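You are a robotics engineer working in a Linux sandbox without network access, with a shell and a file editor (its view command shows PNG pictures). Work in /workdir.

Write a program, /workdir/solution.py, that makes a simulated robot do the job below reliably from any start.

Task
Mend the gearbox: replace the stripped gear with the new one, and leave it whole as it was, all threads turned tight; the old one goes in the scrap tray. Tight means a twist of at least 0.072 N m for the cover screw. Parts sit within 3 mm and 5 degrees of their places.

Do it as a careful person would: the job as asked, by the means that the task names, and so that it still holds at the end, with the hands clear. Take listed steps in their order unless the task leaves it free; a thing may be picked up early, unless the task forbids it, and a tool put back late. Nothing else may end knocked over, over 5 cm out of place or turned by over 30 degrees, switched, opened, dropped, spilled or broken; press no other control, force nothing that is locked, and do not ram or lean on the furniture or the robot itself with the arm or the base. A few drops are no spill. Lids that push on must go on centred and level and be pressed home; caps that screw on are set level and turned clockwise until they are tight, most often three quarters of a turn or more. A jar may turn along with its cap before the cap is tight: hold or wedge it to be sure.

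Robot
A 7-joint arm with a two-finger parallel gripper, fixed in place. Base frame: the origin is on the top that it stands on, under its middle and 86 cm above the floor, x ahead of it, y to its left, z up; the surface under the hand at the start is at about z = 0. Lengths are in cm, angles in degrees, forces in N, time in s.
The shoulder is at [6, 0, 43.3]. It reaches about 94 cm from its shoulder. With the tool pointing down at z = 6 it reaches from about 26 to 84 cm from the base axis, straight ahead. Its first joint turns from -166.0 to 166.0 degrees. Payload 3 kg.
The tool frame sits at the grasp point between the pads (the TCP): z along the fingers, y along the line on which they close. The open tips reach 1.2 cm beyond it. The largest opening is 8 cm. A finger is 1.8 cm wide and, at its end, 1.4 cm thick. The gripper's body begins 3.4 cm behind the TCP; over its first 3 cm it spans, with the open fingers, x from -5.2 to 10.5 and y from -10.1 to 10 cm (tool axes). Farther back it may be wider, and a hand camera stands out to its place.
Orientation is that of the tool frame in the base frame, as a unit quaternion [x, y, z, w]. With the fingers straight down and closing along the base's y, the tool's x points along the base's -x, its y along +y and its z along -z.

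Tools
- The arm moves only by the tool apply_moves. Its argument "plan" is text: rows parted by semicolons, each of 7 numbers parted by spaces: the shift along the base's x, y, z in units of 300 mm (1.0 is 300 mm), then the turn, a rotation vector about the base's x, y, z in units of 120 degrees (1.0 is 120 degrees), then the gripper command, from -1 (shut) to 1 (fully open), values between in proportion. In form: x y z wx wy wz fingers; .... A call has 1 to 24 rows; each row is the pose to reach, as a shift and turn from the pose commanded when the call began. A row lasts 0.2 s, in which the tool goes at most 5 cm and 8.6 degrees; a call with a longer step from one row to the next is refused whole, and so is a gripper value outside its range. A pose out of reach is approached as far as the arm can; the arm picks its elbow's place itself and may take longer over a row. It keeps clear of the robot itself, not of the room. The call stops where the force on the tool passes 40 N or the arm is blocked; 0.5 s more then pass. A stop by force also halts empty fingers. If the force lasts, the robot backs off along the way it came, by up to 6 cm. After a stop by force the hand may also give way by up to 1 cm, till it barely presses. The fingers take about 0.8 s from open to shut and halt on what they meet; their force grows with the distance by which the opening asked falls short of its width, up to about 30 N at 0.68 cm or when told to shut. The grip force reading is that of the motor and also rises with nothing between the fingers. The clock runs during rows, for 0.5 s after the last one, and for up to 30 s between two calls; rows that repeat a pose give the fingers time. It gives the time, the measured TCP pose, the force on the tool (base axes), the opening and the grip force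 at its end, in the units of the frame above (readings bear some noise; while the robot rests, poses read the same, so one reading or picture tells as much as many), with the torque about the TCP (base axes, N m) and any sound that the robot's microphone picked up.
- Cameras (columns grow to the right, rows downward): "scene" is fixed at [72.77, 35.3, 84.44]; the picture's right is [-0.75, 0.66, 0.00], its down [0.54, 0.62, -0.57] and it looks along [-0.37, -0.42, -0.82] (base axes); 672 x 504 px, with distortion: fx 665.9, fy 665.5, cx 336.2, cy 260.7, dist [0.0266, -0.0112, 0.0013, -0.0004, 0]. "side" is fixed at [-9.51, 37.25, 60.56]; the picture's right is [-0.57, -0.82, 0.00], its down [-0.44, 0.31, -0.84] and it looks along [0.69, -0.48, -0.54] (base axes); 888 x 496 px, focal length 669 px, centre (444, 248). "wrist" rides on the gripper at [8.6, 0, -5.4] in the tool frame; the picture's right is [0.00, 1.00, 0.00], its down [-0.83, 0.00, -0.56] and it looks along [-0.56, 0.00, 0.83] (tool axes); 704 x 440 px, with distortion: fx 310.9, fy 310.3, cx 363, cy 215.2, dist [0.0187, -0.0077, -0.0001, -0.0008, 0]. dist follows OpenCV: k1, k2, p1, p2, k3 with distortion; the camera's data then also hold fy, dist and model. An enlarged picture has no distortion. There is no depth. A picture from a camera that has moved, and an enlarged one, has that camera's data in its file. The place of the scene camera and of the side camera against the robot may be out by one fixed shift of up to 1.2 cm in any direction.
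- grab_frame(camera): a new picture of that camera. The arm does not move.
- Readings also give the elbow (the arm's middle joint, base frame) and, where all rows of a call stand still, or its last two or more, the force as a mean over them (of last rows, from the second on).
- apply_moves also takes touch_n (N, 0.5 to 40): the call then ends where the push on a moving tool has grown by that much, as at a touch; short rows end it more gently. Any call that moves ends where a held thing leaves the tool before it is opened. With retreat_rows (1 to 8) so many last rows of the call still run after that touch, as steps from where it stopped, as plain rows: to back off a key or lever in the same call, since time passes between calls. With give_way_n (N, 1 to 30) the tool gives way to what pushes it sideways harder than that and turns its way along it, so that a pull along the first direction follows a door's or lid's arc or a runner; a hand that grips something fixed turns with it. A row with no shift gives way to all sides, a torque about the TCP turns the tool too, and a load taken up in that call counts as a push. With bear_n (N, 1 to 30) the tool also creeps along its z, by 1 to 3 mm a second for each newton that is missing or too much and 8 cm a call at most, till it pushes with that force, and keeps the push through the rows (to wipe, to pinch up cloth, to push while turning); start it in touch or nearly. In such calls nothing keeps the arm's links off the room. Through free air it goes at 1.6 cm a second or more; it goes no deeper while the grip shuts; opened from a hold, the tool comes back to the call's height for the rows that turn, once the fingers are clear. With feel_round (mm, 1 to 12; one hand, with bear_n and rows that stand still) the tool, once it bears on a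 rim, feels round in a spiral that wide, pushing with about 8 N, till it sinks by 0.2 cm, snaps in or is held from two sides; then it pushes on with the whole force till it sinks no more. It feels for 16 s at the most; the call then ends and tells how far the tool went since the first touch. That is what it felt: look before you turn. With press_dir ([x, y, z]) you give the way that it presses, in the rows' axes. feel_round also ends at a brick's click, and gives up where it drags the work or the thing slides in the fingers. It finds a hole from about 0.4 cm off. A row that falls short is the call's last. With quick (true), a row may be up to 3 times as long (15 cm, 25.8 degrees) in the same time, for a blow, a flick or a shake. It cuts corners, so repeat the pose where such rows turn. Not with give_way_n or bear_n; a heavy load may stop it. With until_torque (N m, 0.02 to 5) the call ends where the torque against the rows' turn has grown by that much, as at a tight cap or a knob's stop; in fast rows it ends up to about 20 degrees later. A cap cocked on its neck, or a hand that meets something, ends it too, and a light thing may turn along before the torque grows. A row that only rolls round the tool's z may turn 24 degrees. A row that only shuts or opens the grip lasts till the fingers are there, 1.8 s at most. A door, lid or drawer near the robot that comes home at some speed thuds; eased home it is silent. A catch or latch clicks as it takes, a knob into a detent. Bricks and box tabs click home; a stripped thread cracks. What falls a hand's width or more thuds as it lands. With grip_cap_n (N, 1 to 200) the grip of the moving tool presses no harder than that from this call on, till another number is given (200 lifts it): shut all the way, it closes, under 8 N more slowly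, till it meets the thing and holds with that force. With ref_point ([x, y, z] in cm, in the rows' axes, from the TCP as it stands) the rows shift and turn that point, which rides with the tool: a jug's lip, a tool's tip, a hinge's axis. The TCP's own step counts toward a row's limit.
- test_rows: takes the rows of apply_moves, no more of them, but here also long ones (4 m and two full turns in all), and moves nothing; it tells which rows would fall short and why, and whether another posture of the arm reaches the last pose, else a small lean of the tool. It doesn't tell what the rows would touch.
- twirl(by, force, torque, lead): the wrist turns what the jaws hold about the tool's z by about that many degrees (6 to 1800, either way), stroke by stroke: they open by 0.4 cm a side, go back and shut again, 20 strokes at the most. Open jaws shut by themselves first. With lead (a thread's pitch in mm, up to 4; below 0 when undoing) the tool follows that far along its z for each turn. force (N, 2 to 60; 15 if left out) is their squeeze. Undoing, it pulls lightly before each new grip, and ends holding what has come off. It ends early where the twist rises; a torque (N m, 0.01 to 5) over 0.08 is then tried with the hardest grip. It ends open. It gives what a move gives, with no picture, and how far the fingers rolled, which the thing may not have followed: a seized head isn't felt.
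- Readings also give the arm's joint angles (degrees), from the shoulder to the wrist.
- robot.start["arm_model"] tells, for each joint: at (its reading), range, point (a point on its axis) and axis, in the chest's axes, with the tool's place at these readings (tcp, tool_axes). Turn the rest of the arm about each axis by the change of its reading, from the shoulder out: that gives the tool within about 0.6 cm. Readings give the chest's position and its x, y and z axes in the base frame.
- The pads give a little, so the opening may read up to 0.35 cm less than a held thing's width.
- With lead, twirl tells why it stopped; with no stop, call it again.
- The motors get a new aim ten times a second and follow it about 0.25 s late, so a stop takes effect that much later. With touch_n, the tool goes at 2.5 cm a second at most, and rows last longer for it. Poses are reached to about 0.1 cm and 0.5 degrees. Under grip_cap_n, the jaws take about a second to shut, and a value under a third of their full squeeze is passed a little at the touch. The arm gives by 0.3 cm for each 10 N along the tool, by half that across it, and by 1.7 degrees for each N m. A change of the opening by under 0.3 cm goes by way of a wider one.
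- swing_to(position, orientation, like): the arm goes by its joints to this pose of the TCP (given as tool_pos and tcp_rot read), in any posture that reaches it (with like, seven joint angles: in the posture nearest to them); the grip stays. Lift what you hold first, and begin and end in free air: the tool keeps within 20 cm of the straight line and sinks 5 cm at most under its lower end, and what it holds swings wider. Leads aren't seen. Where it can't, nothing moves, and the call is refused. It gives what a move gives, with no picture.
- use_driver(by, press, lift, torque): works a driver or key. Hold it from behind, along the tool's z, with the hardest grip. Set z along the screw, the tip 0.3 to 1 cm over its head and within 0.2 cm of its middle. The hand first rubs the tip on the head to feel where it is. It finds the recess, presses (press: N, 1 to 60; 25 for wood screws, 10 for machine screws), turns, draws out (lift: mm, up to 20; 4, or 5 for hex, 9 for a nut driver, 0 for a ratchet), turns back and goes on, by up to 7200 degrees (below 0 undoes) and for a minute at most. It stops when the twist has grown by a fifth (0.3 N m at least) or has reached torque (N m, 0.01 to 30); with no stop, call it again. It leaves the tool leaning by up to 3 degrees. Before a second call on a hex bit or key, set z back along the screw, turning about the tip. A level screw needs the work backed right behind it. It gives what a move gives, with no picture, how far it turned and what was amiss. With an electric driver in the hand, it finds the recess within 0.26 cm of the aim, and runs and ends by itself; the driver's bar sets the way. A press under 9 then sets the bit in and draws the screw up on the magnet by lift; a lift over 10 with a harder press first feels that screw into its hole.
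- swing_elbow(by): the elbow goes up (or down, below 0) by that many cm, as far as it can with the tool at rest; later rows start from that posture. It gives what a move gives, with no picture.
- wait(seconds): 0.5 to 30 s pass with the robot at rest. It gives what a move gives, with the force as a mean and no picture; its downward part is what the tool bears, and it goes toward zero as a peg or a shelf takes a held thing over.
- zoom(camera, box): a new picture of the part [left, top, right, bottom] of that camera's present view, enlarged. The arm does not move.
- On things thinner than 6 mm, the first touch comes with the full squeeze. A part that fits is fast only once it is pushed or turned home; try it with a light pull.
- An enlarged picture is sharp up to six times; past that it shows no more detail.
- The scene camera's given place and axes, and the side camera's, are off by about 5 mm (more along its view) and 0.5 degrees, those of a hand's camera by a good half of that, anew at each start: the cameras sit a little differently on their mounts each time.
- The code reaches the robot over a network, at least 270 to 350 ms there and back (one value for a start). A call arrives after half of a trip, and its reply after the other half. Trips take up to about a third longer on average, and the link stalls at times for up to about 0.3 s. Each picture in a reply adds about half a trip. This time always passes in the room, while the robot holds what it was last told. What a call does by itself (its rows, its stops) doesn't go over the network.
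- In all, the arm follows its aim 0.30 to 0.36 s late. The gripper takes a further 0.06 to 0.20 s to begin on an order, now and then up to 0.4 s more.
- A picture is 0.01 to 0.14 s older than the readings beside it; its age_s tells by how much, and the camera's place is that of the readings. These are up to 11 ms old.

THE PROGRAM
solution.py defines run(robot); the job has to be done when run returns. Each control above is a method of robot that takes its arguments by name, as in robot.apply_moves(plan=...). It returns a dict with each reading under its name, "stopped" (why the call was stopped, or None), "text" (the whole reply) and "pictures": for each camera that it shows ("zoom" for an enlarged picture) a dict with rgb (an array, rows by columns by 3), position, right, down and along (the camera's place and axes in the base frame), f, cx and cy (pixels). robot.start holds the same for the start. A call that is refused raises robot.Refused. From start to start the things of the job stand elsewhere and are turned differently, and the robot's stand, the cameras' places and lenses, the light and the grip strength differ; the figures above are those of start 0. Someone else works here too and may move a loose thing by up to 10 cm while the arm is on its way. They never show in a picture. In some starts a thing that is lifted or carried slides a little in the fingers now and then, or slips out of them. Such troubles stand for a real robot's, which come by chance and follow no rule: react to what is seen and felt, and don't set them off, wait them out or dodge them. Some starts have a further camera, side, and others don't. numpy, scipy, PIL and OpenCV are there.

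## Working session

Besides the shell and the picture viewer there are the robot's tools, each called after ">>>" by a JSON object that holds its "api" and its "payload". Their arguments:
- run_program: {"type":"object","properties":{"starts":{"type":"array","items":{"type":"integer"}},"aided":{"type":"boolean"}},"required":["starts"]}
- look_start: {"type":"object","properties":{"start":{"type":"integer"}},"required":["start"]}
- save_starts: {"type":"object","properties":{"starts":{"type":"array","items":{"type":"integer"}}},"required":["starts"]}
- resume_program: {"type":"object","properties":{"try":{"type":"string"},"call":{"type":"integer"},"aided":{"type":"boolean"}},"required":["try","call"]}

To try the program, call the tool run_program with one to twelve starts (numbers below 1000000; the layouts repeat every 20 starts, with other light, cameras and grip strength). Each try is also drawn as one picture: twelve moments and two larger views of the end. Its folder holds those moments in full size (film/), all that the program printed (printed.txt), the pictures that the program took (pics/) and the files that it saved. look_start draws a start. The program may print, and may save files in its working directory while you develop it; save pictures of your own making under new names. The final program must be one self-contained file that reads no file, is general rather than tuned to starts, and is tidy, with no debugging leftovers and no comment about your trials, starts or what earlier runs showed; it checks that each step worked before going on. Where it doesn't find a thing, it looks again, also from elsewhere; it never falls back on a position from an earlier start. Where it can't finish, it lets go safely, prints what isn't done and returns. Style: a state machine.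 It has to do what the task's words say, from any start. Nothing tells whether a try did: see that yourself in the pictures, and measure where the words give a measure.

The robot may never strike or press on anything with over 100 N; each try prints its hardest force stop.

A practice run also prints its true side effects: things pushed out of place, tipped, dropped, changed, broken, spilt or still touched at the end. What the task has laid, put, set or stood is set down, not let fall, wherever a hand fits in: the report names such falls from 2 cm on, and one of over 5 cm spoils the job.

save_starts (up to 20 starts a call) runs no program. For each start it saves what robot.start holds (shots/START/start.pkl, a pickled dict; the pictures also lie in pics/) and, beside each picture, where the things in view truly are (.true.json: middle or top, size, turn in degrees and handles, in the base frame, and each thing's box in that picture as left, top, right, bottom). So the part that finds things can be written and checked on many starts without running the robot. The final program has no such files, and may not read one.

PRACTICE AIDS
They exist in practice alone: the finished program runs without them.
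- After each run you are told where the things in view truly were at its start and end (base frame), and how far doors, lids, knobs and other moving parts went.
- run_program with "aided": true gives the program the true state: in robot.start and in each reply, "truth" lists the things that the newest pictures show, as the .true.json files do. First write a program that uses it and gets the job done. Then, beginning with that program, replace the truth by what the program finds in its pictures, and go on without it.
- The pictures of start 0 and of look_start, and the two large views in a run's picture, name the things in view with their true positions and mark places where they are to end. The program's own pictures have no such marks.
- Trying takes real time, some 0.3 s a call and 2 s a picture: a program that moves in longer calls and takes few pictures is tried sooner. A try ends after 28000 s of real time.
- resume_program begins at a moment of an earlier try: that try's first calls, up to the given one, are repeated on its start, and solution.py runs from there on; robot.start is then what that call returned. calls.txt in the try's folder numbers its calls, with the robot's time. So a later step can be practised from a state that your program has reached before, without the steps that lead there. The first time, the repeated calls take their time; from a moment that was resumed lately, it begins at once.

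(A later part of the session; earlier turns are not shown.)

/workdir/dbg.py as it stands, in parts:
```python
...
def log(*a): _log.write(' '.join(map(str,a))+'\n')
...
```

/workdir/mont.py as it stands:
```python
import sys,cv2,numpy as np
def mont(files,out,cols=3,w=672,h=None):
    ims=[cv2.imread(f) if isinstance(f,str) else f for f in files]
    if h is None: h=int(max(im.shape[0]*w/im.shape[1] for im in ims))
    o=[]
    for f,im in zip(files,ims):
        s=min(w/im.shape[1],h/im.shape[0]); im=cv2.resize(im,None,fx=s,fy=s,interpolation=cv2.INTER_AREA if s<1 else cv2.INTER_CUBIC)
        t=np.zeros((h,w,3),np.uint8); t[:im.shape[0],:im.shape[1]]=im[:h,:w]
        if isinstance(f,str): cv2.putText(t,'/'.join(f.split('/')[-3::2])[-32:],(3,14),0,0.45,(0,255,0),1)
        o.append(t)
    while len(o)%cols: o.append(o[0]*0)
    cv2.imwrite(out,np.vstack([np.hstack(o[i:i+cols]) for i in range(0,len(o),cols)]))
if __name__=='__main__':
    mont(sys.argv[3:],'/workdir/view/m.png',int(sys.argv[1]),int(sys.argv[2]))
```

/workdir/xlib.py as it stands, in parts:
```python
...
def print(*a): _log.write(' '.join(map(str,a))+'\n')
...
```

View /workdir/view/a.png

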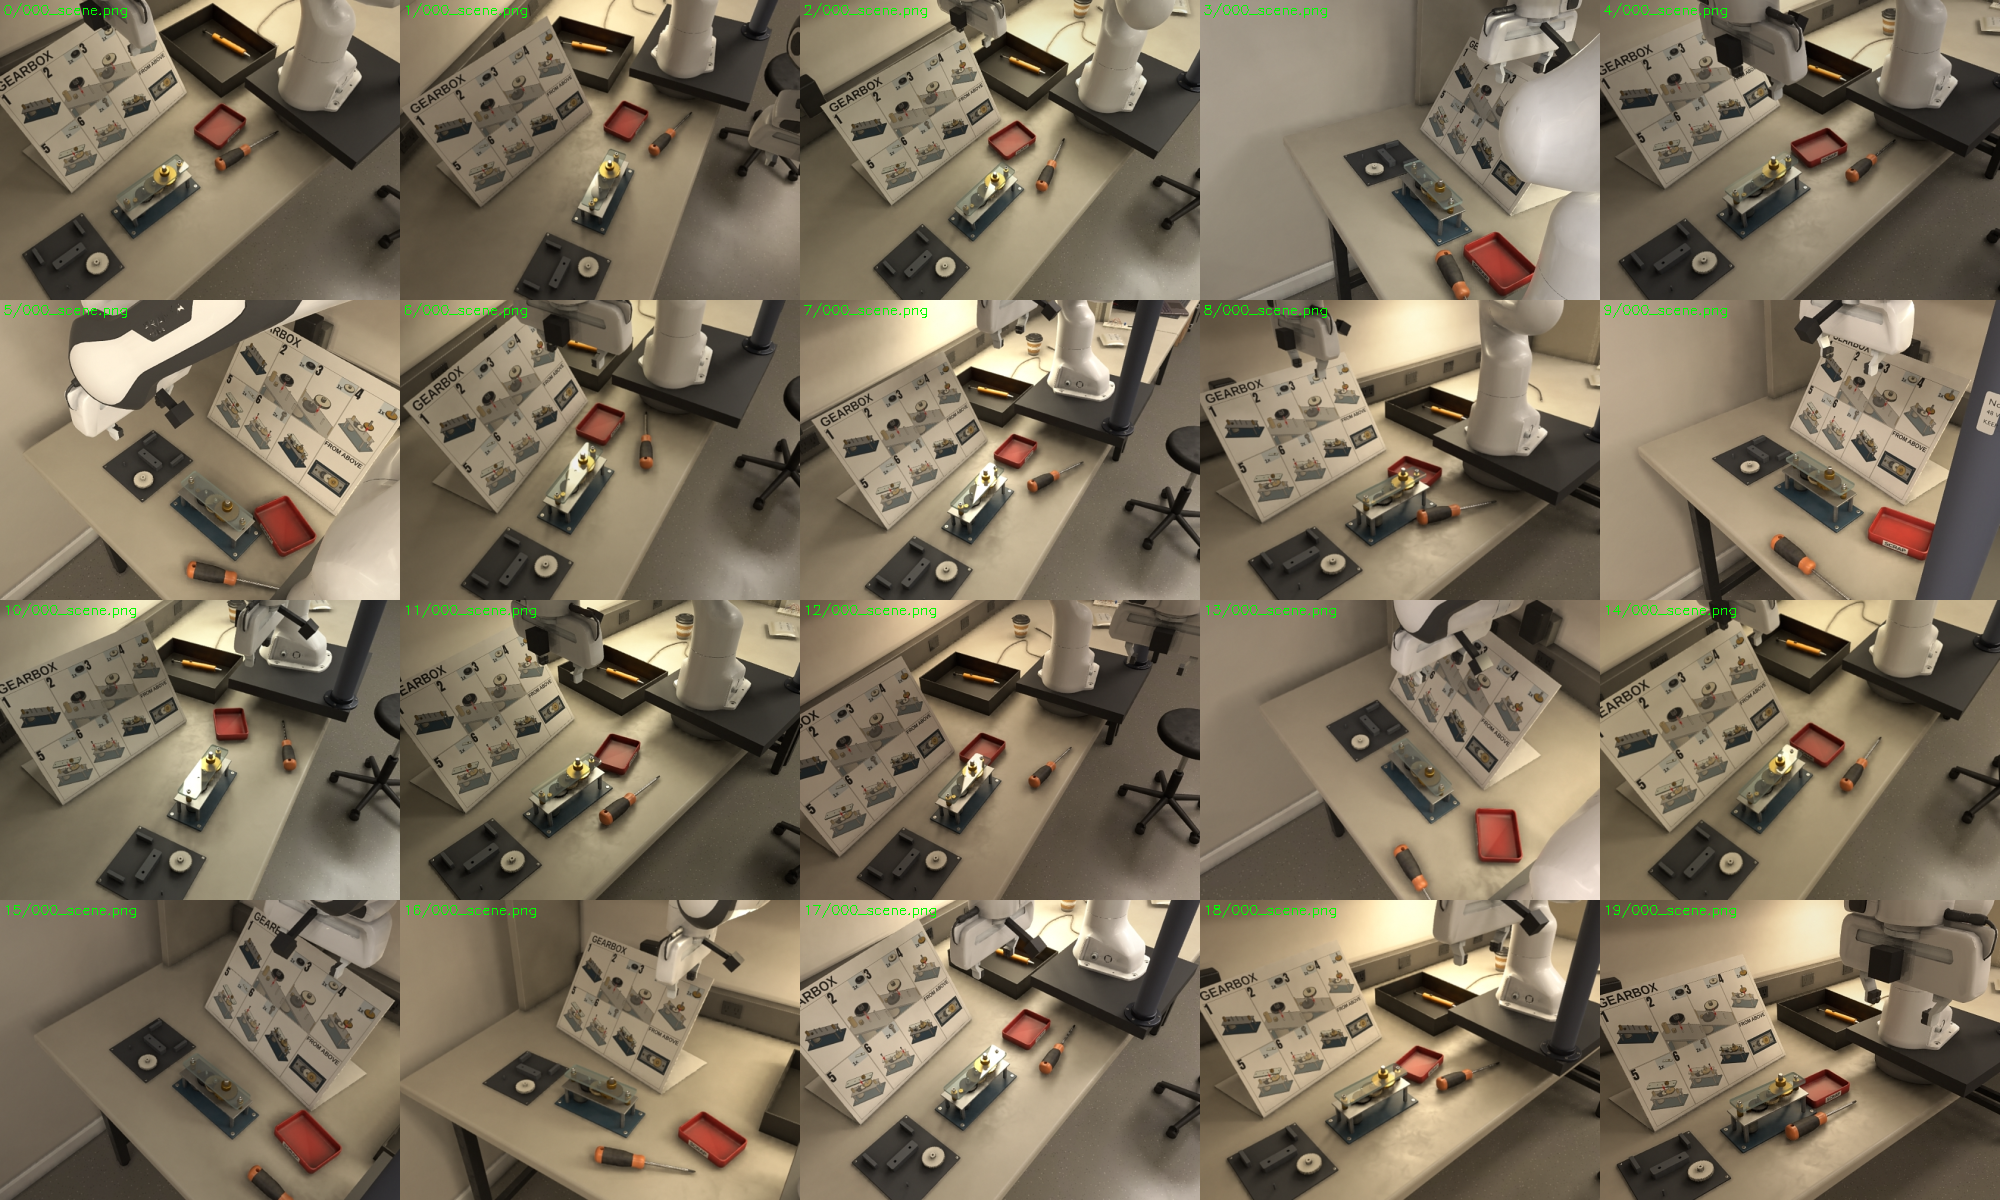

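View /workdir/view/m.png

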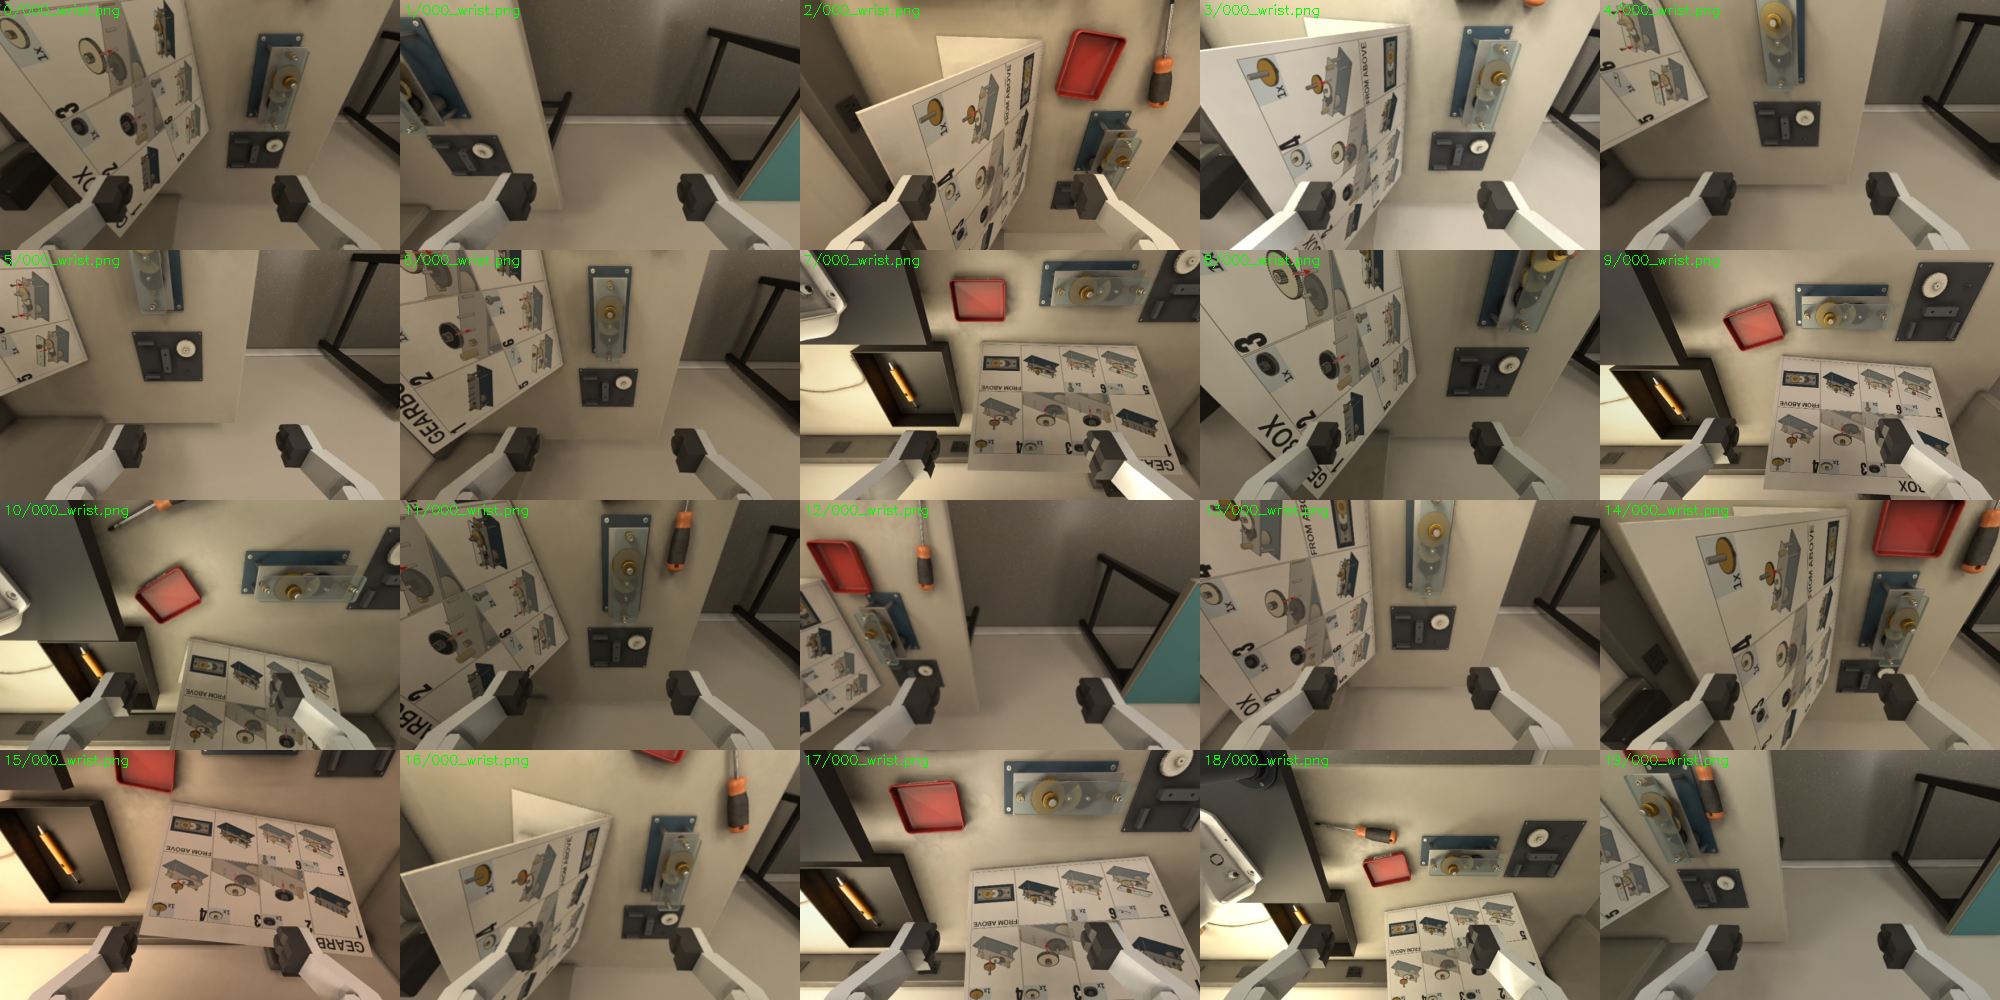

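```bash
cd /workdir && sed -n '/^def run/,$p' runs/005_start0/solution.py; python3 t2.py | tail -34; python3 - <<'EOF'
import pickle,cv2,numpy as np
from mont import mont
S=[s for s in pickle.load(open('runs/005_start7/shots.pkl','rb'))]
print([(s['rgb'].shape,round(s['f']),'dist' in s) for s in S])
mont([s['rgb'][...,::-1].copy() for s in S if 'dist' not in s],'view/m.png',4,500)
st=pickle.load(open('shots/0/start.pkl','rb')); print(st.keys()); print({k:v for k,v in st['pictures']['wrist'].items() if k!='rgb'}); print({k:v for k,v in S[-1].items() if k!='rgb'})
EOF
```

```text
def run(robot):
    a=Arm(robot)
    T={t['name']:t for t in robot.start['truth'] if 'centre' in t}
    G=np.array(T['stripped gear']['centre']); G[2]=0; psi=round((T['stripped gear']['yaw']+180)%360); psi=psi-360 if psi>180 else psi
    Rg=Rot.from_euler('z',psi,degrees=True).as_matrix(); W=lambda u,v,z:G+Rg@[u,v,z]
    a.go([*a.p[:2],36],down(0)); a.go(W(0,0,34),down(psi)); a.frame('over')
    def view(P,s,yaw,pitch,size,tag):
        R=down(psi+yaw,pitch); p=P-R@(np.array([8.6,0,-5.4])+s*np.array([-.56,0,.83]))
        a.go(p,R); a.say(tag); a.frame(tag); a.zoom_at(P,size,tag)
    for yaw,pitch in ((0,0),(80,0),(80,20),(0,20),(-80,20),(-80,0)): view(W(0,0,5),21,yaw,pitch,28,'box')
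    for yaw,pitch in ((-80,0),(-80,20),(0,20),(0,0),(60,0)): view(W(22,0,1),20,yaw,pitch,28,'mat')
    a.dump()
    a.go(W(0,0,16),down(psi)); 
    rng=np.random.default_rng(0); c=np.zeros(3); p0=a.p
    for d in [(0,0,0)]*2+[(.04,0,0)]*6+[(-.04,0,0)]*6+[(0,.04,0)]*6+[(0,-.04,0)]*6+[(0,0,-.1)]*6:
        a.shift(d,hold=1); c+=d; print(c,a.p-p0,Rot.from_matrix(a.R@down(psi).T).as_rotvec(degrees=True))
5 [0.23, 0.29, 0.07, 2.74, 0.74, 0.17, 0.3, 0.18, 0.21, 0.39, 0.4]
7 [1.05, 1.29, 1.62, 2.43, 0.6, 0.74, 0.16, 0.43, 0.22, 0.92, 1.08]
12 [0.16, 0.64, 0.17, 0.95, 1.54, 0.26, 0.63, 0.24, 0.13, 0.74, 0.36]

0 [0.236 0.044 0.379 0.03  0.043 0.059]
[[-0.022  0.047 -0.001  0.01   0.013  0.029]
 [-0.026  0.022 -0.024 -0.069 -0.016  0.031]]
0 [0.3, 0.38, 0.23, 0.12, 0.13, 0.21, 0.26, 0.36, 0.25, 0.43, 0.55]
5 [-0.294 -0.106 -0.375  0.182  0.033  0.149]
[[ 0.008  0.009 -0.03   0.013  0.009 -0.02 ]
 [ 0.003  0.013 -0.008  0.091  0.04  -0.006]]
5 [0.19, 0.18, 0.21, 0.0, 0.06, 0.24, 0.1, 0.25, 0.13, 0.26, 0.26]
7 [-0.235 -0.121  0.664 -0.052 -0.241  0.024]
[[ 0.016 -0.034  0.028 -0.054 -0.089  0.016]
 [ 0.014 -0.034  0.002 -0.008  0.001 -0.034]]
7 [0.06, 0.15, 0.39, 0.17, 0.17, 0.4, 0.24, 0.22, 0.26, 0.5, 0.25]
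12 [-0.105 -0.14   0.153  0.062  0.071  0.152]
[[-0.003 -0.022  0.005  0.03   0.066 -0.025]
 [ 0.01  -0.001  0.032 -0.012 -0.026  0.009]]
12 [0.15, 0.16, 0.32, 0.23, 1.07, 0.15, 0.31, 0.23, 0.52, 0.36, 0.13]
m1 [15.691 -7.888  0.529]
m2 [15.698  7.922  0.554]
m3 [29.504 -7.896  0.533]
m4 [29.518  7.917  0.547]
h1 [20.611 -0.792  1.849]
h2 [24.61  -0.795  1.852]
bore [19.011  4.511  2.657]
b1 [-9.04  -3.487  0.665]
b2 [ 9.181 -3.49   0.66 ]
b3 [-8.989  3.547  0.741]
b4 [9.191 3.539 0.695]
shaft [-3.116  0.009 11.22 ]
gear [18.95  4.5   1.45]
bush [-3.12   0.018  9.792]
[((440, 704, 3), 311, True), ((440, 704, 3), 311, True), ((442, 704, 3), 535, False), ((440, 704, 3), 311, True), ((442, 704, 3), 531, False), ((440, 704, 3), 311, True), ((442, 704, 3), 535, False), ((440, 704, 3), 311, True), ((442, 704, 3), 532, False), ((440, 704, 3), 311, True), ((442, 704, 3), 533, False), ((440, 704, 3), 311, True), ((442, 704, 3), 533, False), ((440, 704, 3), 311, True), ((442, 704, 3), 507, False), ((440, 704, 3), 311, True), ((442, 704, 3), 507, False), ((440, 704, 3), 311, True), ((442, 704, 3), 507, False), ((440, 704, 3), 311, True), ((442, 704, 3), 511, False), ((440, 704, 3), 311, True), ((442, 704, 3), 502, False)]
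dict_keys(['stopped', 'text', 'clock', 'tool_pos', 'tcp_rot', 'force', 'ft_torque', 'gripper_width', 'finger_force', 'joint angles', 'elbow', 'chest position', 'chest axes', 'pictures', 'arm_model'])
{'position': array([ 35.44, -20.29,  40.33]), 'right': array([-5.0e-04,  1.0e+00,  1.5e-03]), 'down': array([ 8.270e-01, -4.000e-04,  5.621e-01]), 'along': array([ 0.5621,  0.0015, -0.827 ]), 'f': 310.9, 'cx': 363.0, 'cy': 215.2, 'fy': 310.3, 'dist': array([ 0.0187, -0.0077, -0.0001, -0.0008,  0.    ]), 'model': 'radial', 'age_s': 0.021}
{'position': array([14.59, 72.34, 17.51]), 'right': array([-0.4994, -0.8664, -0.0016]), 'down': array([-0.7153,  0.4112,  0.5651]), 'along': array([-0.4889,  0.2833, -0.825 ]), 'f': 501.9, 'cx': 351.3, 'cy': 224.2, 'age_s': 0.1, 'tool_pos': array([ 7.1 , 76.67, 12.03]), 'tcp_rot': [0.966, -0.258, -0.002, 0.0], 'tag': 'mat'}
numpy/_core/fromnumeric.py:3860: RuntimeWarning: Mean of empty slice.
  return _methods._mean(a, axis=axis, dtype=dtype,
numpy/_core/_methods.py:144: RuntimeWarning: invalid value encountered in scalar divide
  ret = ret.dtype.type(ret / rcount)
```

View /workdir/view/m.png

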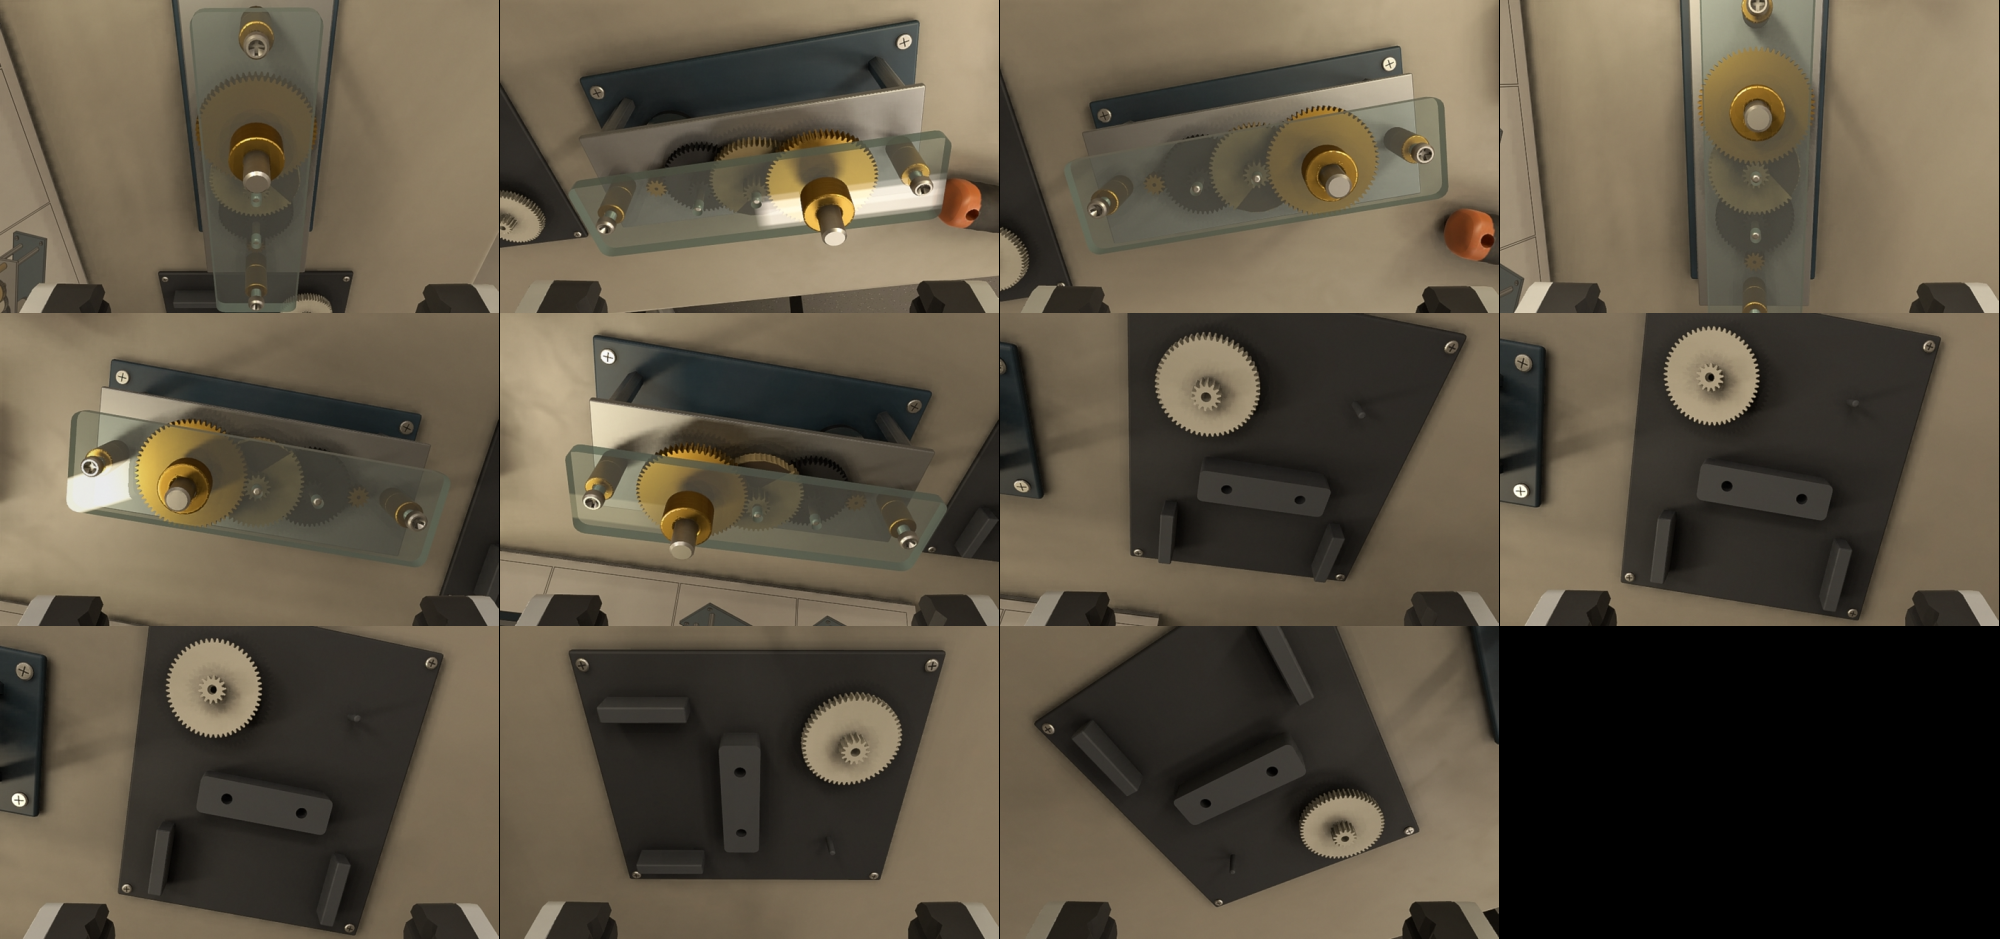

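```bash
cd /workdir && mkdir -p src && cat > src/a_head.py <<'EOF'
"""Mends the gearbox: the stripped gear goes to the scrap tray and the new one takes its place.

Lengths are in cm, angles in degrees, forces in N and torques in N m. The bench frame has its
origin on the table under the gearbox's middle pin, u towards the parts mat and v to the left.
"""
from dataclasses import dataclass

import cv2
import numpy as np
from scipy.optimize import least_squares
from scipy.spatial.transform import Rotation

UP = np.array([0.0, 0.0, 1.0])


class Trouble(Exception):
    """A step did not go as planned."""


def turn(degrees):
    return Rotation.from_rotvec(UP * degrees, degrees=True).as_matrix()


def wrap(degrees, period=360.0):
    return (degrees + period / 2) % period - period / 2


def heading(vector):
    return np.degrees(np.arctan2(vector[1], vector[0]))


def at_height(point, z):
    return np.array([point[0], point[1], z], float)


def gap(first, second):
    """The distance between two points, seen from above."""
    return np.hypot(first[0] - second[0], first[1] - second[1])


@dataclass
class Frame:
    """A level frame: a place and a yaw."""
    origin: np.ndarray
    yaw: float

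    def __call__(self, u, v, z=0.0):
        return self.origin + turn(self.yaw) @ [u, v, z]

    def local(self, points):
        return (points - self.origin) @ turn(self.yaw)


EOF
cat > src/b_vision.py <<'EOF'
class View:
    """A picture with its camera; error is the camera's shift and turn on its mount."""

    def __init__(self, picture, error=np.zeros(6)):
        self.picture = picture
        self.colour = np.log(picture["rgb"].astype(np.float32) + 12)
        self.correct(error)

    def correct(self, error):
        axes = np.array([self.picture[name] for name in ("right", "down", "along")]).T
        self.position = self.picture["position"] + axes @ error[:3]
        self.axes = axes @ Rotation.from_rotvec(error[3:], degrees=True).as_matrix()

    def project(self, points):
        seen = (points - self.position) @ self.axes
        middle = [self.picture["cx"], self.picture["cy"]]
        return middle + self.picture["f"] * seen[..., :2] / np.maximum(seen[..., 2:], 0.01)

    def from_above(self, centre, pixels, step):
        """The level plane through centre in log colour, x along the rows, and which of it is in view."""
        line = np.arange(-pixels, pixels + 1) * step
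        points = centre + np.stack(np.broadcast_arrays(line[None], line[:, None], 0.0), -1)
        where = np.clip(self.project(points), -9, 9999).astype(np.float32)
        inside = np.all((where >= 0) & (where <= np.array(self.colour.shape[1::-1]) - 1), -1)
        return cv2.remap(self.colour, where, None, cv2.INTER_CUBIC, borderMode=cv2.BORDER_REPLICATE), inside

    def ring_map(self, centre, radius, pixels, step):
        """How well a level circle fits the picture's edges at each place round centre, from 0 to 1."""
        half = int(radius / step) + 5
        blur = max(1.2, 0.045 * radius / step)
        image, inside = self.from_above(centre, pixels + half, step)
        image = cv2.GaussianBlur(image, (0, 0), blur)
        slope = cv2.Sobel(image, cv2.CV_32F, 1, 0) + 1j * cv2.Sobel(image, cv2.CV_32F, 0, 1)
        strength = np.linalg.norm(slope, axis=-1)
        edges = inside * (slope ** 2).sum(-1) / (strength + 0.25 / blur) ** 2
        line = np.arange(-half, half + 1)
        offset = line[None] + 1j * line[:, None]
        weight = np.exp(-0.5 * ((abs(offset) - radius / step) / 1.2) ** 2)
        ring = weight / weight.sum() * np.exp(2j * np.angle(offset))
        return sum(cv2.matchTemplate(part(edges).astype("f"), part(ring).astype("f"), cv2.TM_CCORR)
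                   for part in (np.real, np.imag))

    def ring(self, centre, radius, reach):
        """The middle of the best circle near centre, and its fit."""
        step = max(0.015, radius / 60)
        pixels = int(reach / step) + 2
        fit = self.ring_map(centre, radius, pixels, step)
        row, column = np.add(np.unravel_index(fit[1:-1, 1:-1].argmax(), np.subtract(fit.shape, 2)), 1)
        shift = [np.clip((a - c) / min(2 * (a - 2 * b + c), -1e-9), -1, 1)
                 for a, b, c in (fit[row, column - 1:column + 2], fit[row - 1:row + 2, column])]
        return centre + step * np.array([column + shift[0] - pixels, row + shift[1] - pixels, 0]), fit[row, column]

    def match(self, marks, guess, reach, spin=0.0):
        """The frame near guess in which the marks (u, v, z, radius) fit best, and their mean fit."""
        step = 0.03 if reach < 3 else 0.05
        pixels = int(reach / step)
        arm = max(np.hypot(u, v) for u, v, _, _ in marks)
        margin = int(arm * min(2, np.radians(spin)) / step) + 1
        maps = [self.ring_map(guess(*mark[:3]), mark[3], pixels + margin, step) for mark in marks]
        best = guess, -1.0
        for angle in np.linspace(-spin, spin, 2 * int(np.radians(spin) * arm / step / 1.5) + 1):
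            frame, total = Frame(guess.origin, guess.yaw + angle), 0
            for mark, fit in zip(marks, maps):
                column, row, _ = np.rint((frame(*mark[:3]) - guess(*mark[:3])) / step).astype(int) + margin
                total = total + fit[row:row + 2 * pixels + 1, column:column + 2 * pixels + 1] / len(marks)
            if total.max() > best[1]:
                best = Frame(peak(total, guess.origin, step), frame.yaw), total.max()
        return best


def peak(scores, centre, step):
    row, column = np.subtract(np.unravel_index(scores.argmax(), scores.shape), len(scores) // 2)
    return centre + step * np.array([column, row, 0])


def match_patches(patches, centre, step, yaws):
    """The best frame for rectangles (shade map, middle u, half length, half width), and its fit."""
    half = int(max(abs(u) + length + width for _, u, length, width in patches) / step) + 4
    line = np.arange(-half, half + 1) * step
    best = None, -1.0
    for yaw in yaws:
        local = (line[None] + 1j * line[:, None]) * np.exp(-1j * np.radians(yaw))
        total = 0
        for shade, u, length, width in patches:
            outside = np.maximum(abs(local.real - u) - length, abs(local.imag) - width)
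            body, band = outside <= 0, (outside > 0) & (outside < 2.5)
            total = total + cv2.filter2D(shade.astype("f"), -1, (body / body.sum() - band / band.sum()).astype("f"),
                                         borderType=cv2.BORDER_CONSTANT) / len(patches)
        if total.max() > best[1]:
            best = Frame(peak(total, centre, step), float(yaw)), total.max()
    return best


def spot_bench(view, centre, reach):
    """The bench frame, roughly, from the dark mat and the gearbox's blue base; and the fit."""
    step = 0.5
    image, inside = view.from_above(at_height(centre, 0.4), int(reach / step), step)
    light = image.mean(-1)
    around = cv2.morphologyEx(light, cv2.MORPH_CLOSE, np.ones((45, 45), np.uint8))
    dark = inside * np.clip((around - light) / 0.5, 0, 1)
    blue = image[..., 2] - image[..., 0]
    blue = inside * np.clip((blue - np.median(blue[inside]) - 0.1) / 0.3, 0, 1) if inside.any() else dark
    return match_patches([(dark, MAT_U, 7.7, 8.7), (blue, 0.0, 9.9, 4.3)], at_height(centre, 0), step, range(-180, 180, 3))


def spot_tray(view, centre, reach):
    """The red tray's frame and the fit."""
    step = 0.25
    image, inside = view.from_above(at_height(centre, 1.4), int(reach / step), step)
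    red = image[..., 0] - 2 * image[..., 1] + image[..., 2]
    red = inside * np.clip((red - np.median(view.colour @ [1, -2, 1]) - 0.15) / 0.15, 0, 1)
    return match_patches([(red, 0.0, 6.3, 4.8)], at_height(centre, 0), step, range(-90, 90, 3))


EOF
cat > tv1.py <<'EOF'
import pickle,json,glob,time
MAT_U=22.6
exec(open('src/a_head.py').read()+open('src/b_vision.py').read())
np.set_printoptions(precision=1,suppress=True)
for k in range(20):
    st=pickle.load(open(f'shots/{k}/start.pkl','rb')); T={}
    for f in glob.glob(f'shots/{k}/pics/*true.json'):
        for t in json.load(open(f))['things']:
            if 'centre' in t or t['name'] not in T: T[t['name']]=t
    g=T['stripped gear']; tr=T['scrap tray']; o=f'{k:2d}'
    for n,p in st['pictures'].items():
        t0=time.time(); v=View(p); F,s=spot_bench(v,np.zeros(3),95)
        F2,s2=spot_tray(v,np.array(g['centre']),40)
        o+=f' |{n[:2]} {s:.2f} {gap(F.origin,g["centre"]):5.1f} {wrap(F.yaw-g["yaw"]-180):4.0f} T {s2:.2f} {gap(F2.origin,tr.get("centre",tr.get("top"))):4.1f} {wrap(F2.yaw-tr["yaw"],180):3.0f}'
    print(o,f'{time.time()-t0:.1f}s')
EOF
python3 tv1.py
```

```text
 0 |sc 0.50   0.7   -3 T 0.90  0.9   1 |wr 0.44   0.4    0 T 0.02 40.7 -35 |si 0.54   1.1    0 T 0.88  0.6   1 5.7s
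 1 |sc 0.45   0.9    0 T 0.91  1.2   2 |wr 0.56   0.1    0 T 0.00 39.5 -82 |si 0.43   0.6  174 T 0.90  1.3  -1 5.7s
 2 |sc 0.46   0.7    0 T 0.91  0.6   0 |wr 0.47   0.1    0 T 0.94  0.2   0 |si 0.53   0.1    0 T 0.95  1.1   0 6.2s
 3 |sc 0.56   0.9    0 T 0.92  0.7   0 |wr 0.47   0.1    0 T 0.01 46.1 -39 |si 0.41   0.1    0 T 0.94  0.4   0 5.8s
 4 |sc 0.53   0.4    0 T 0.84  2.0   0 |wr 0.42   0.1    0 T 0.01 35.4  51 |si 0.26   5.4    0 T 0.89  0.8   0 5.8s
 5 |sc 0.52   0.4    0 T 0.95  0.4  -1 |wr 0.45   0.7    0 T 0.01 32.0  47 |si 0.52   0.1    0 T 0.66  2.2  -7 5.4s
 6 |sc 0.45   1.4    0 T 0.90  1.5   0 |wr 0.42   0.1    0 T 0.02 40.3 -84 |si 0.53   0.1    0 T 0.85  0.3  -3 5.3s
 7 |sc 0.42   1.4    0 T 0.90  0.9   0 |wr 0.32   0.9 -177 T 0.95  0.1   0 |si 0.48   1.3    0 T 0.69  2.7 -84 5.5s
 8 |sc 0.46   0.7    0 T 0.62  2.7   5 |wr 0.41   0.6    0 T 0.02 38.3 -25 |si 0.33   0.1    0 T 0.92  0.4  -1 5.4s
 9 |sc 0.57   0.1    0 T 0.88  0.9   0 |wr 0.44   1.4   -3 T 0.93  0.4   0 |si 0.36  97.3 -105 T 0.90  0.3   0 5.6s
10 |sc 0.48   0.9    0 T 0.85  2.5  -1 |wr 0.34   2.8 -168 T 0.94  0.3  -1 |si 0.41   1.5    0 T 0.80  2.0  -1 5.5s
11 |sc 0.46   0.1   -3 T 0.71  2.8  -1 |wr 0.39   0.7    0 T 0.01 41.8  77 |si 0.40   1.2    0 T 0.96  0.6  -1 5.6s
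12 |sc 0.45   1.6    0 T 0.74  1.4   2 |wr 0.52  97.0  -93 T 0.87  1.1   2 |si 0.48   1.1    0 T 0.81  1.7   2 5.5s
13 |sc 0.51   1.1    0 T 0.95  1.2   0 |wr 0.34   0.7    0 T 0.02 57.5 -45 |si 0.43   0.6    0 T 0.74  2.3   0 5.6s
14 |sc 0.44   0.1    0 T 0.93  1.2   0 |wr 0.36   1.6   -9 T 0.86  0.8  -3 |si 0.42   0.4    0 T 0.96  0.3   0 5.4s
15 |sc 0.55   0.4    0 T 0.94  0.8  -2 |wr 0.31  66.3  -90 T 0.76  0.7  -2 |si 0.40   1.2    0 T 0.88  2.8   1 5.5s
16 |sc 0.59   0.6    0 T 0.89  1.2   1 |wr 0.43   0.8    0 T 0.07  4.4 -68 |si 0.42   0.4    0 T 0.91  1.1   1 5.9s
17 |sc 0.45   1.6    0 T 0.87  3.0  -4 |wr 0.31 107.1  -45 T 0.94  0.4  -1 |si 0.37   0.6    0 T 0.96  0.3  -1 5.6s
18 |sc 0.44   0.6    0 T 0.78  2.9   1 |wr 0.50   0.4    0 T 0.94  0.7   1 |si 0.37   0.8    0 T 0.96  0.4   1 5.4s
19 |sc 0.44   0.7    0 T 0.70  1.2   1 |wr 0.47   0.1    0 T 0.16  2.6 -83 |si 0.40  91.1  -60 T 0.80  1.3   1 5.4s
```

```bash
cd /workdir && python3 - <<'EOF'
s=open('src/b_vision.py').read()
a=s.index('def match_patches'); b=s.index('def spot_tray')
s=s[:a]+'''def match_patches(patches, centre, step, yaws):
    """The frame in which all rectangles (shade map, middle u, half length, half width) fit best, and the fit."""
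    half = int(max(np.hypot(abs(u) + length, width) + 4 for _, u, length, width in patches) / step)
    line = np.arange(-half, half + 1) * step
    best = None, -1.0
    for yaw in yaws:
        local = (line[None] + 1j * line[:, None]) * np.exp(-1j * np.radians(yaw))
        total = 1
        for shade, u, length, width in patches:
            outside = np.maximum(abs(local.real - u) - length, abs(local.imag) - width)
            body, band = outside <= 0, (outside > 0) & (outside < 2.5)
            shape = (body / body.sum() - band / band.sum()).astype("f")
            fit = cv2.filter2D(shade.astype("f"), -1, shape, borderType=cv2.BORDER_CONSTANT)
            total = total * np.maximum(fit, 0) ** (1 / len(patches))
        if total.max() > best[1]:
            best = Frame(peak(total, at_height(centre, 0), step), float(yaw)), total.max()
    return best


def spot_bench(views, centre, reach):
    """The bench frame, roughly, from the dark mat and the gearbox's blue base; and the fit."""
    step, dark, blue, count = 0.6, 0, 0, 0.01
    for view in views:
        image, inside = view.from_above(at_height(centre, 0.4), int(reach / step), step)
        light = image.mean(-1)
        around = cv2.morphologyEx(light, cv2.MORPH_CLOSE, np.ones((37, 37), np.uint8))
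        dark = dark + inside * np.clip((around - light) / 0.5, 0, 1)
        blue = blue + inside * np.clip((view.tint(image, [-1, 0, 1]) - 0.3) / 0.2, 0, 1)
        count = count + inside
    return match_patches([(dark / count, MAT_U, 7.7, 8.7), (blue / count, 0, 9.9, 4.3)], centre, step, range(-180, 180, 3))


def spot_tray(view, centre, reach):
    """The red tray's frame and the fit."""
    step = 0.25
    image, inside = view.from_above(at_height(centre, 1.4), int(reach / step), step)
    red = inside * np.clip((view.tint(image, [1, -2, 1]) - 0.15) / 0.15, 0, 1)
    return match_patches([(red, 0, 6.3, 4.8)], centre, step, range(-90, 90, 3))


'''
s=s.replace('''    def ring_map(''','''    def tint(self, image, weights):
        """A mix of the log colours, counted from the picture's usual one."""
        return image @ weights - np.median(self.colour @ weights)

    def ring_map(''')
open('src/b_vision.py','w').write(s)
EOF
cat > tv1.py <<'EOF'
import pickle,json,glob,time
from multiprocessing import Pool
MAT_U=22.6
exec(open('src/a_head.py').read()+open('src/b_vision.py').read())
np.set_printoptions(precision=1,suppress=True)
def f(k):
    st=pickle.load(open(f'shots/{k}/start.pkl','rb')); T={}
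    for f in glob.glob(f'shots/{k}/pics/*true.json'):
        for t in json.load(open(f))['things']:
            if 'centre' in t or t['name'] not in T: T[t['name']]=t
    g=T['stripped gear']; o=f'{k:2d}'
    V={n:View(p) for n,p in st['pictures'].items()}
    for ns in (list(V),['scene','wrist'],['scene'],['wrist']):
        t0=time.time(); F,s=spot_bench([V[n] for n in ns],np.zeros(3),100)
        o+=f' | {s:.2f} {gap(F.origin,g["centre"]):5.1f} {wrap(F.yaw-g["yaw"]-180):4.0f}'
    return o+f' {time.time()-t0:.1f}s'
print('\n'.join(Pool(6).map(f,range(20))))
EOF
nproc; python3 tv1.py
```

```text
2
 0 | 0.35   0.1    0 | 0.30   0.5    0 | 0.36   1.0   -3 | 0.24   1.1    3 12.9s
 1 | 0.49  96.3  -84 | 0.49  96.3  -84 | 0.21   1.9   -3 | 0.49  96.3  -84 14.0s
 2 | 0.37   0.1    0 | 0.34   0.1    0 | 0.28   0.7    0 | 0.40   0.1    0 10.0s
 3 | 0.34  85.2  -48 | 0.35   0.8    0 | 0.44   0.8    0 | 0.29   0.3    0 10.3s
 4 | 0.23   0.7   -3 | 0.28   0.7   -3 | 0.31   0.9   -3 | 0.23   0.7   -3 12.9s
 5 | 0.33   1.3   -3 | 0.37   1.3   -3 | 0.38   0.1    0 | 0.24   1.3   -3 13.7s
 6 | 0.27   1.3   -3 | 0.17  45.7  -30 | 0.24   1.3    0 | 0.18  45.7  -30 12.3s
 7 | 0.32   0.9    0 | 0.22   2.0   -3 | 0.21   2.0   -3 | 0.22   0.7 -177 12.4s
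 8 | 0.22   0.5    0 | 0.22   0.7    0 | 0.25   0.5   -3 | 0.20   1.7    3 12.8s
 9 | 0.38   0.1    0 | 0.40   0.1    0 | 0.48   0.7   -3 | 0.29   1.3   -3 11.2s
10 | 0.34  99.6 -123 | 0.31   1.0   -3 | 0.19   1.0   -3 | 0.30   2.8 -168 12.5s
11 | 0.23   0.1    0 | 0.19   0.5    0 | 0.23   0.1   -3 | 0.15  51.6  177 11.2s
12 | 0.45  97.8  -93 | 0.45  97.8  -93 | 0.23   2.1   -3 | 0.45  97.8  -93 11.5s
13 | 0.25   0.6    0 | 0.28   1.0    0 | 0.37   1.0    0 | 0.08  12.4  -75 11.7s
14 | 0.30   0.1    0 | 0.24   0.5    0 | 0.26   0.7   -3 | 0.23   1.7   -9 12.1s
15 | 0.37   0.9    0 | 0.47   0.7    0 | 0.45   0.9    0 | 0.14  55.6  168 11.6s
16 | 0.38   0.7    0 | 0.43   0.7    0 | 0.54   0.7    0 | 0.31   0.7    0 11.0s
17 | 0.21   0.1    0 | 0.22   2.5   -9 | 0.24   0.9   -3 | 0.21   1.5 -177 8.9s
18 | 0.31   0.7    0 | 0.32   0.7   -3 | 0.25   0.1   -3 | 0.37   1.3   -3 3.8s
19 | 0.46  94.1  -78 | 0.46  94.1  -78 | 0.25   1.6   -3 | 0.46  94.1  -78 3.9s
```

```bash
cd /workdir && python3 - <<'EOF'
s=open('src/b_vision.py').read()
a=s.index('def spot_bench'); b=s.index('def spot_tray')
s=s[:a]+'''def spot_bench(views, reach=92):
    """The bench frame, roughly, from the dark mat and the gearbox's blue base; and the fit."""
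    step, dark, blue, count = 0.7, 0, 0, 0.01
    pixels = int(reach / step)
    near = np.hypot(*np.mgrid[-pixels:pixels + 1, -pixels:pixels + 1]) < pixels
    for view in views:
        image, inside = view.from_above(0.4 * UP, pixels, step)
        light = image.mean(-1)
        around = cv2.morphologyEx(light, cv2.MORPH_CLOSE, np.ones((31, 31), np.uint8))
        dark = dark + near * inside * np.clip((around - light) / 0.5, 0, 1)
        blue = blue + near * inside * np.clip((view.tint(image, [-1, 0, 1]) - 0.15) / 0.2, 0, 1)
        count = count + inside
    patches = [(dark / count, MAT_U, 7.7, 8.7), (blue / count, 0, 9.9, 4.3)]
    return match_patches(patches, np.zeros(3), step, range(-180, 180, 3))


'''+s[b:]
open('src/b_vision.py','w').write(s)
EOF
sed -i 's/,np.zeros(3),100)/)/; s/Pool(6)/Pool(2)/' tv1.py; python3 tv1.py
```

```text
 0 | 0.44   0.2    0 | 0.44   0.2    0 | 0.47   0.9   -3 | 0.44   0.5    0 3.0s
 1 | 0.44   0.9   -3 | 0.46   1.4   -3 | 0.38   2.1   -3 | 0.55   0.9   -3 3.0s
 2 | 0.46   0.2    0 | 0.46   0.2    0 | 0.44   1.1   -3 | 0.49   0.2    0 3.8s
 3 | 0.43   0.3    0 | 0.44   0.8    0 | 0.53   0.8    0 | 0.47   0.3    0 3.1s
 4 | 0.38   0.7   -3 | 0.43   0.9   -3 | 0.49   0.9   -3 | 0.29   0.9   -3 3.3s
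 5 | 0.46   0.2    0 | 0.51   0.2    0 | 0.53   0.2    0 | 0.30   1.5   -3 3.5s
 6 | 0.40   1.5   -3 | 0.35   3.5   -6 | 0.43   3.5   -6 | 0.35   0.4    0 2.8s
 7 | 0.40   1.6   -3 | 0.38   1.1    0 | 0.39   1.1    0 | 0.33   1.6   -3 2.8s
 8 | 0.41   0.2    0 | 0.40   0.7    0 | 0.42   0.7   -3 | 0.38   1.4    3 2.9s
 9 | 0.44   0.1    0 | 0.48   1.4   -3 | 0.57   0.1    0 | 0.39   1.4   -3 3.1s
10 | 0.40   0.7   -3 | 0.44   0.9   -3 | 0.41   1.5    0 | 0.36   3.0 -168 2.8s
11 | 0.35   0.2    0 | 0.36   0.9    0 | 0.41   0.9   -3 | 0.28   0.9    0 3.0s
12 | 0.42   0.8    0 | 0.38   1.6   -3 | 0.41   2.1   -3 | 0.38   2.2 -153 2.9s
13 | 0.38   0.8    0 | 0.42   1.3    0 | 0.49   1.3    0 | 0.18   1.5    3 2.8s
14 | 0.40   0.1    0 | 0.35   0.1    0 | 0.39   0.7   -3 | 0.36   1.5   -9 2.9s
15 | 0.48   0.6   -3 | 0.54   0.6    0 | 0.52   0.9   -3 | 0.16   2.1 -165 2.8s
16 | 0.42   1.1    0 | 0.51   1.1    0 | 0.60   1.1    0 | 0.43   0.7    0 2.9s
17 | 0.33   0.1    0 | 0.35   2.1   -9 | 0.40   0.9   -3 | 0.30   1.4   -3 2.9s
18 | 0.43   0.1    0 | 0.46   0.7   -3 | 0.42   0.1   -3 | 0.49   0.9   -3 3.0s
19 | 0.41   0.3    0 | 0.43   1.4   -3 | 0.40   1.7   -3 | 0.44   1.4   -3 3.1s
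```

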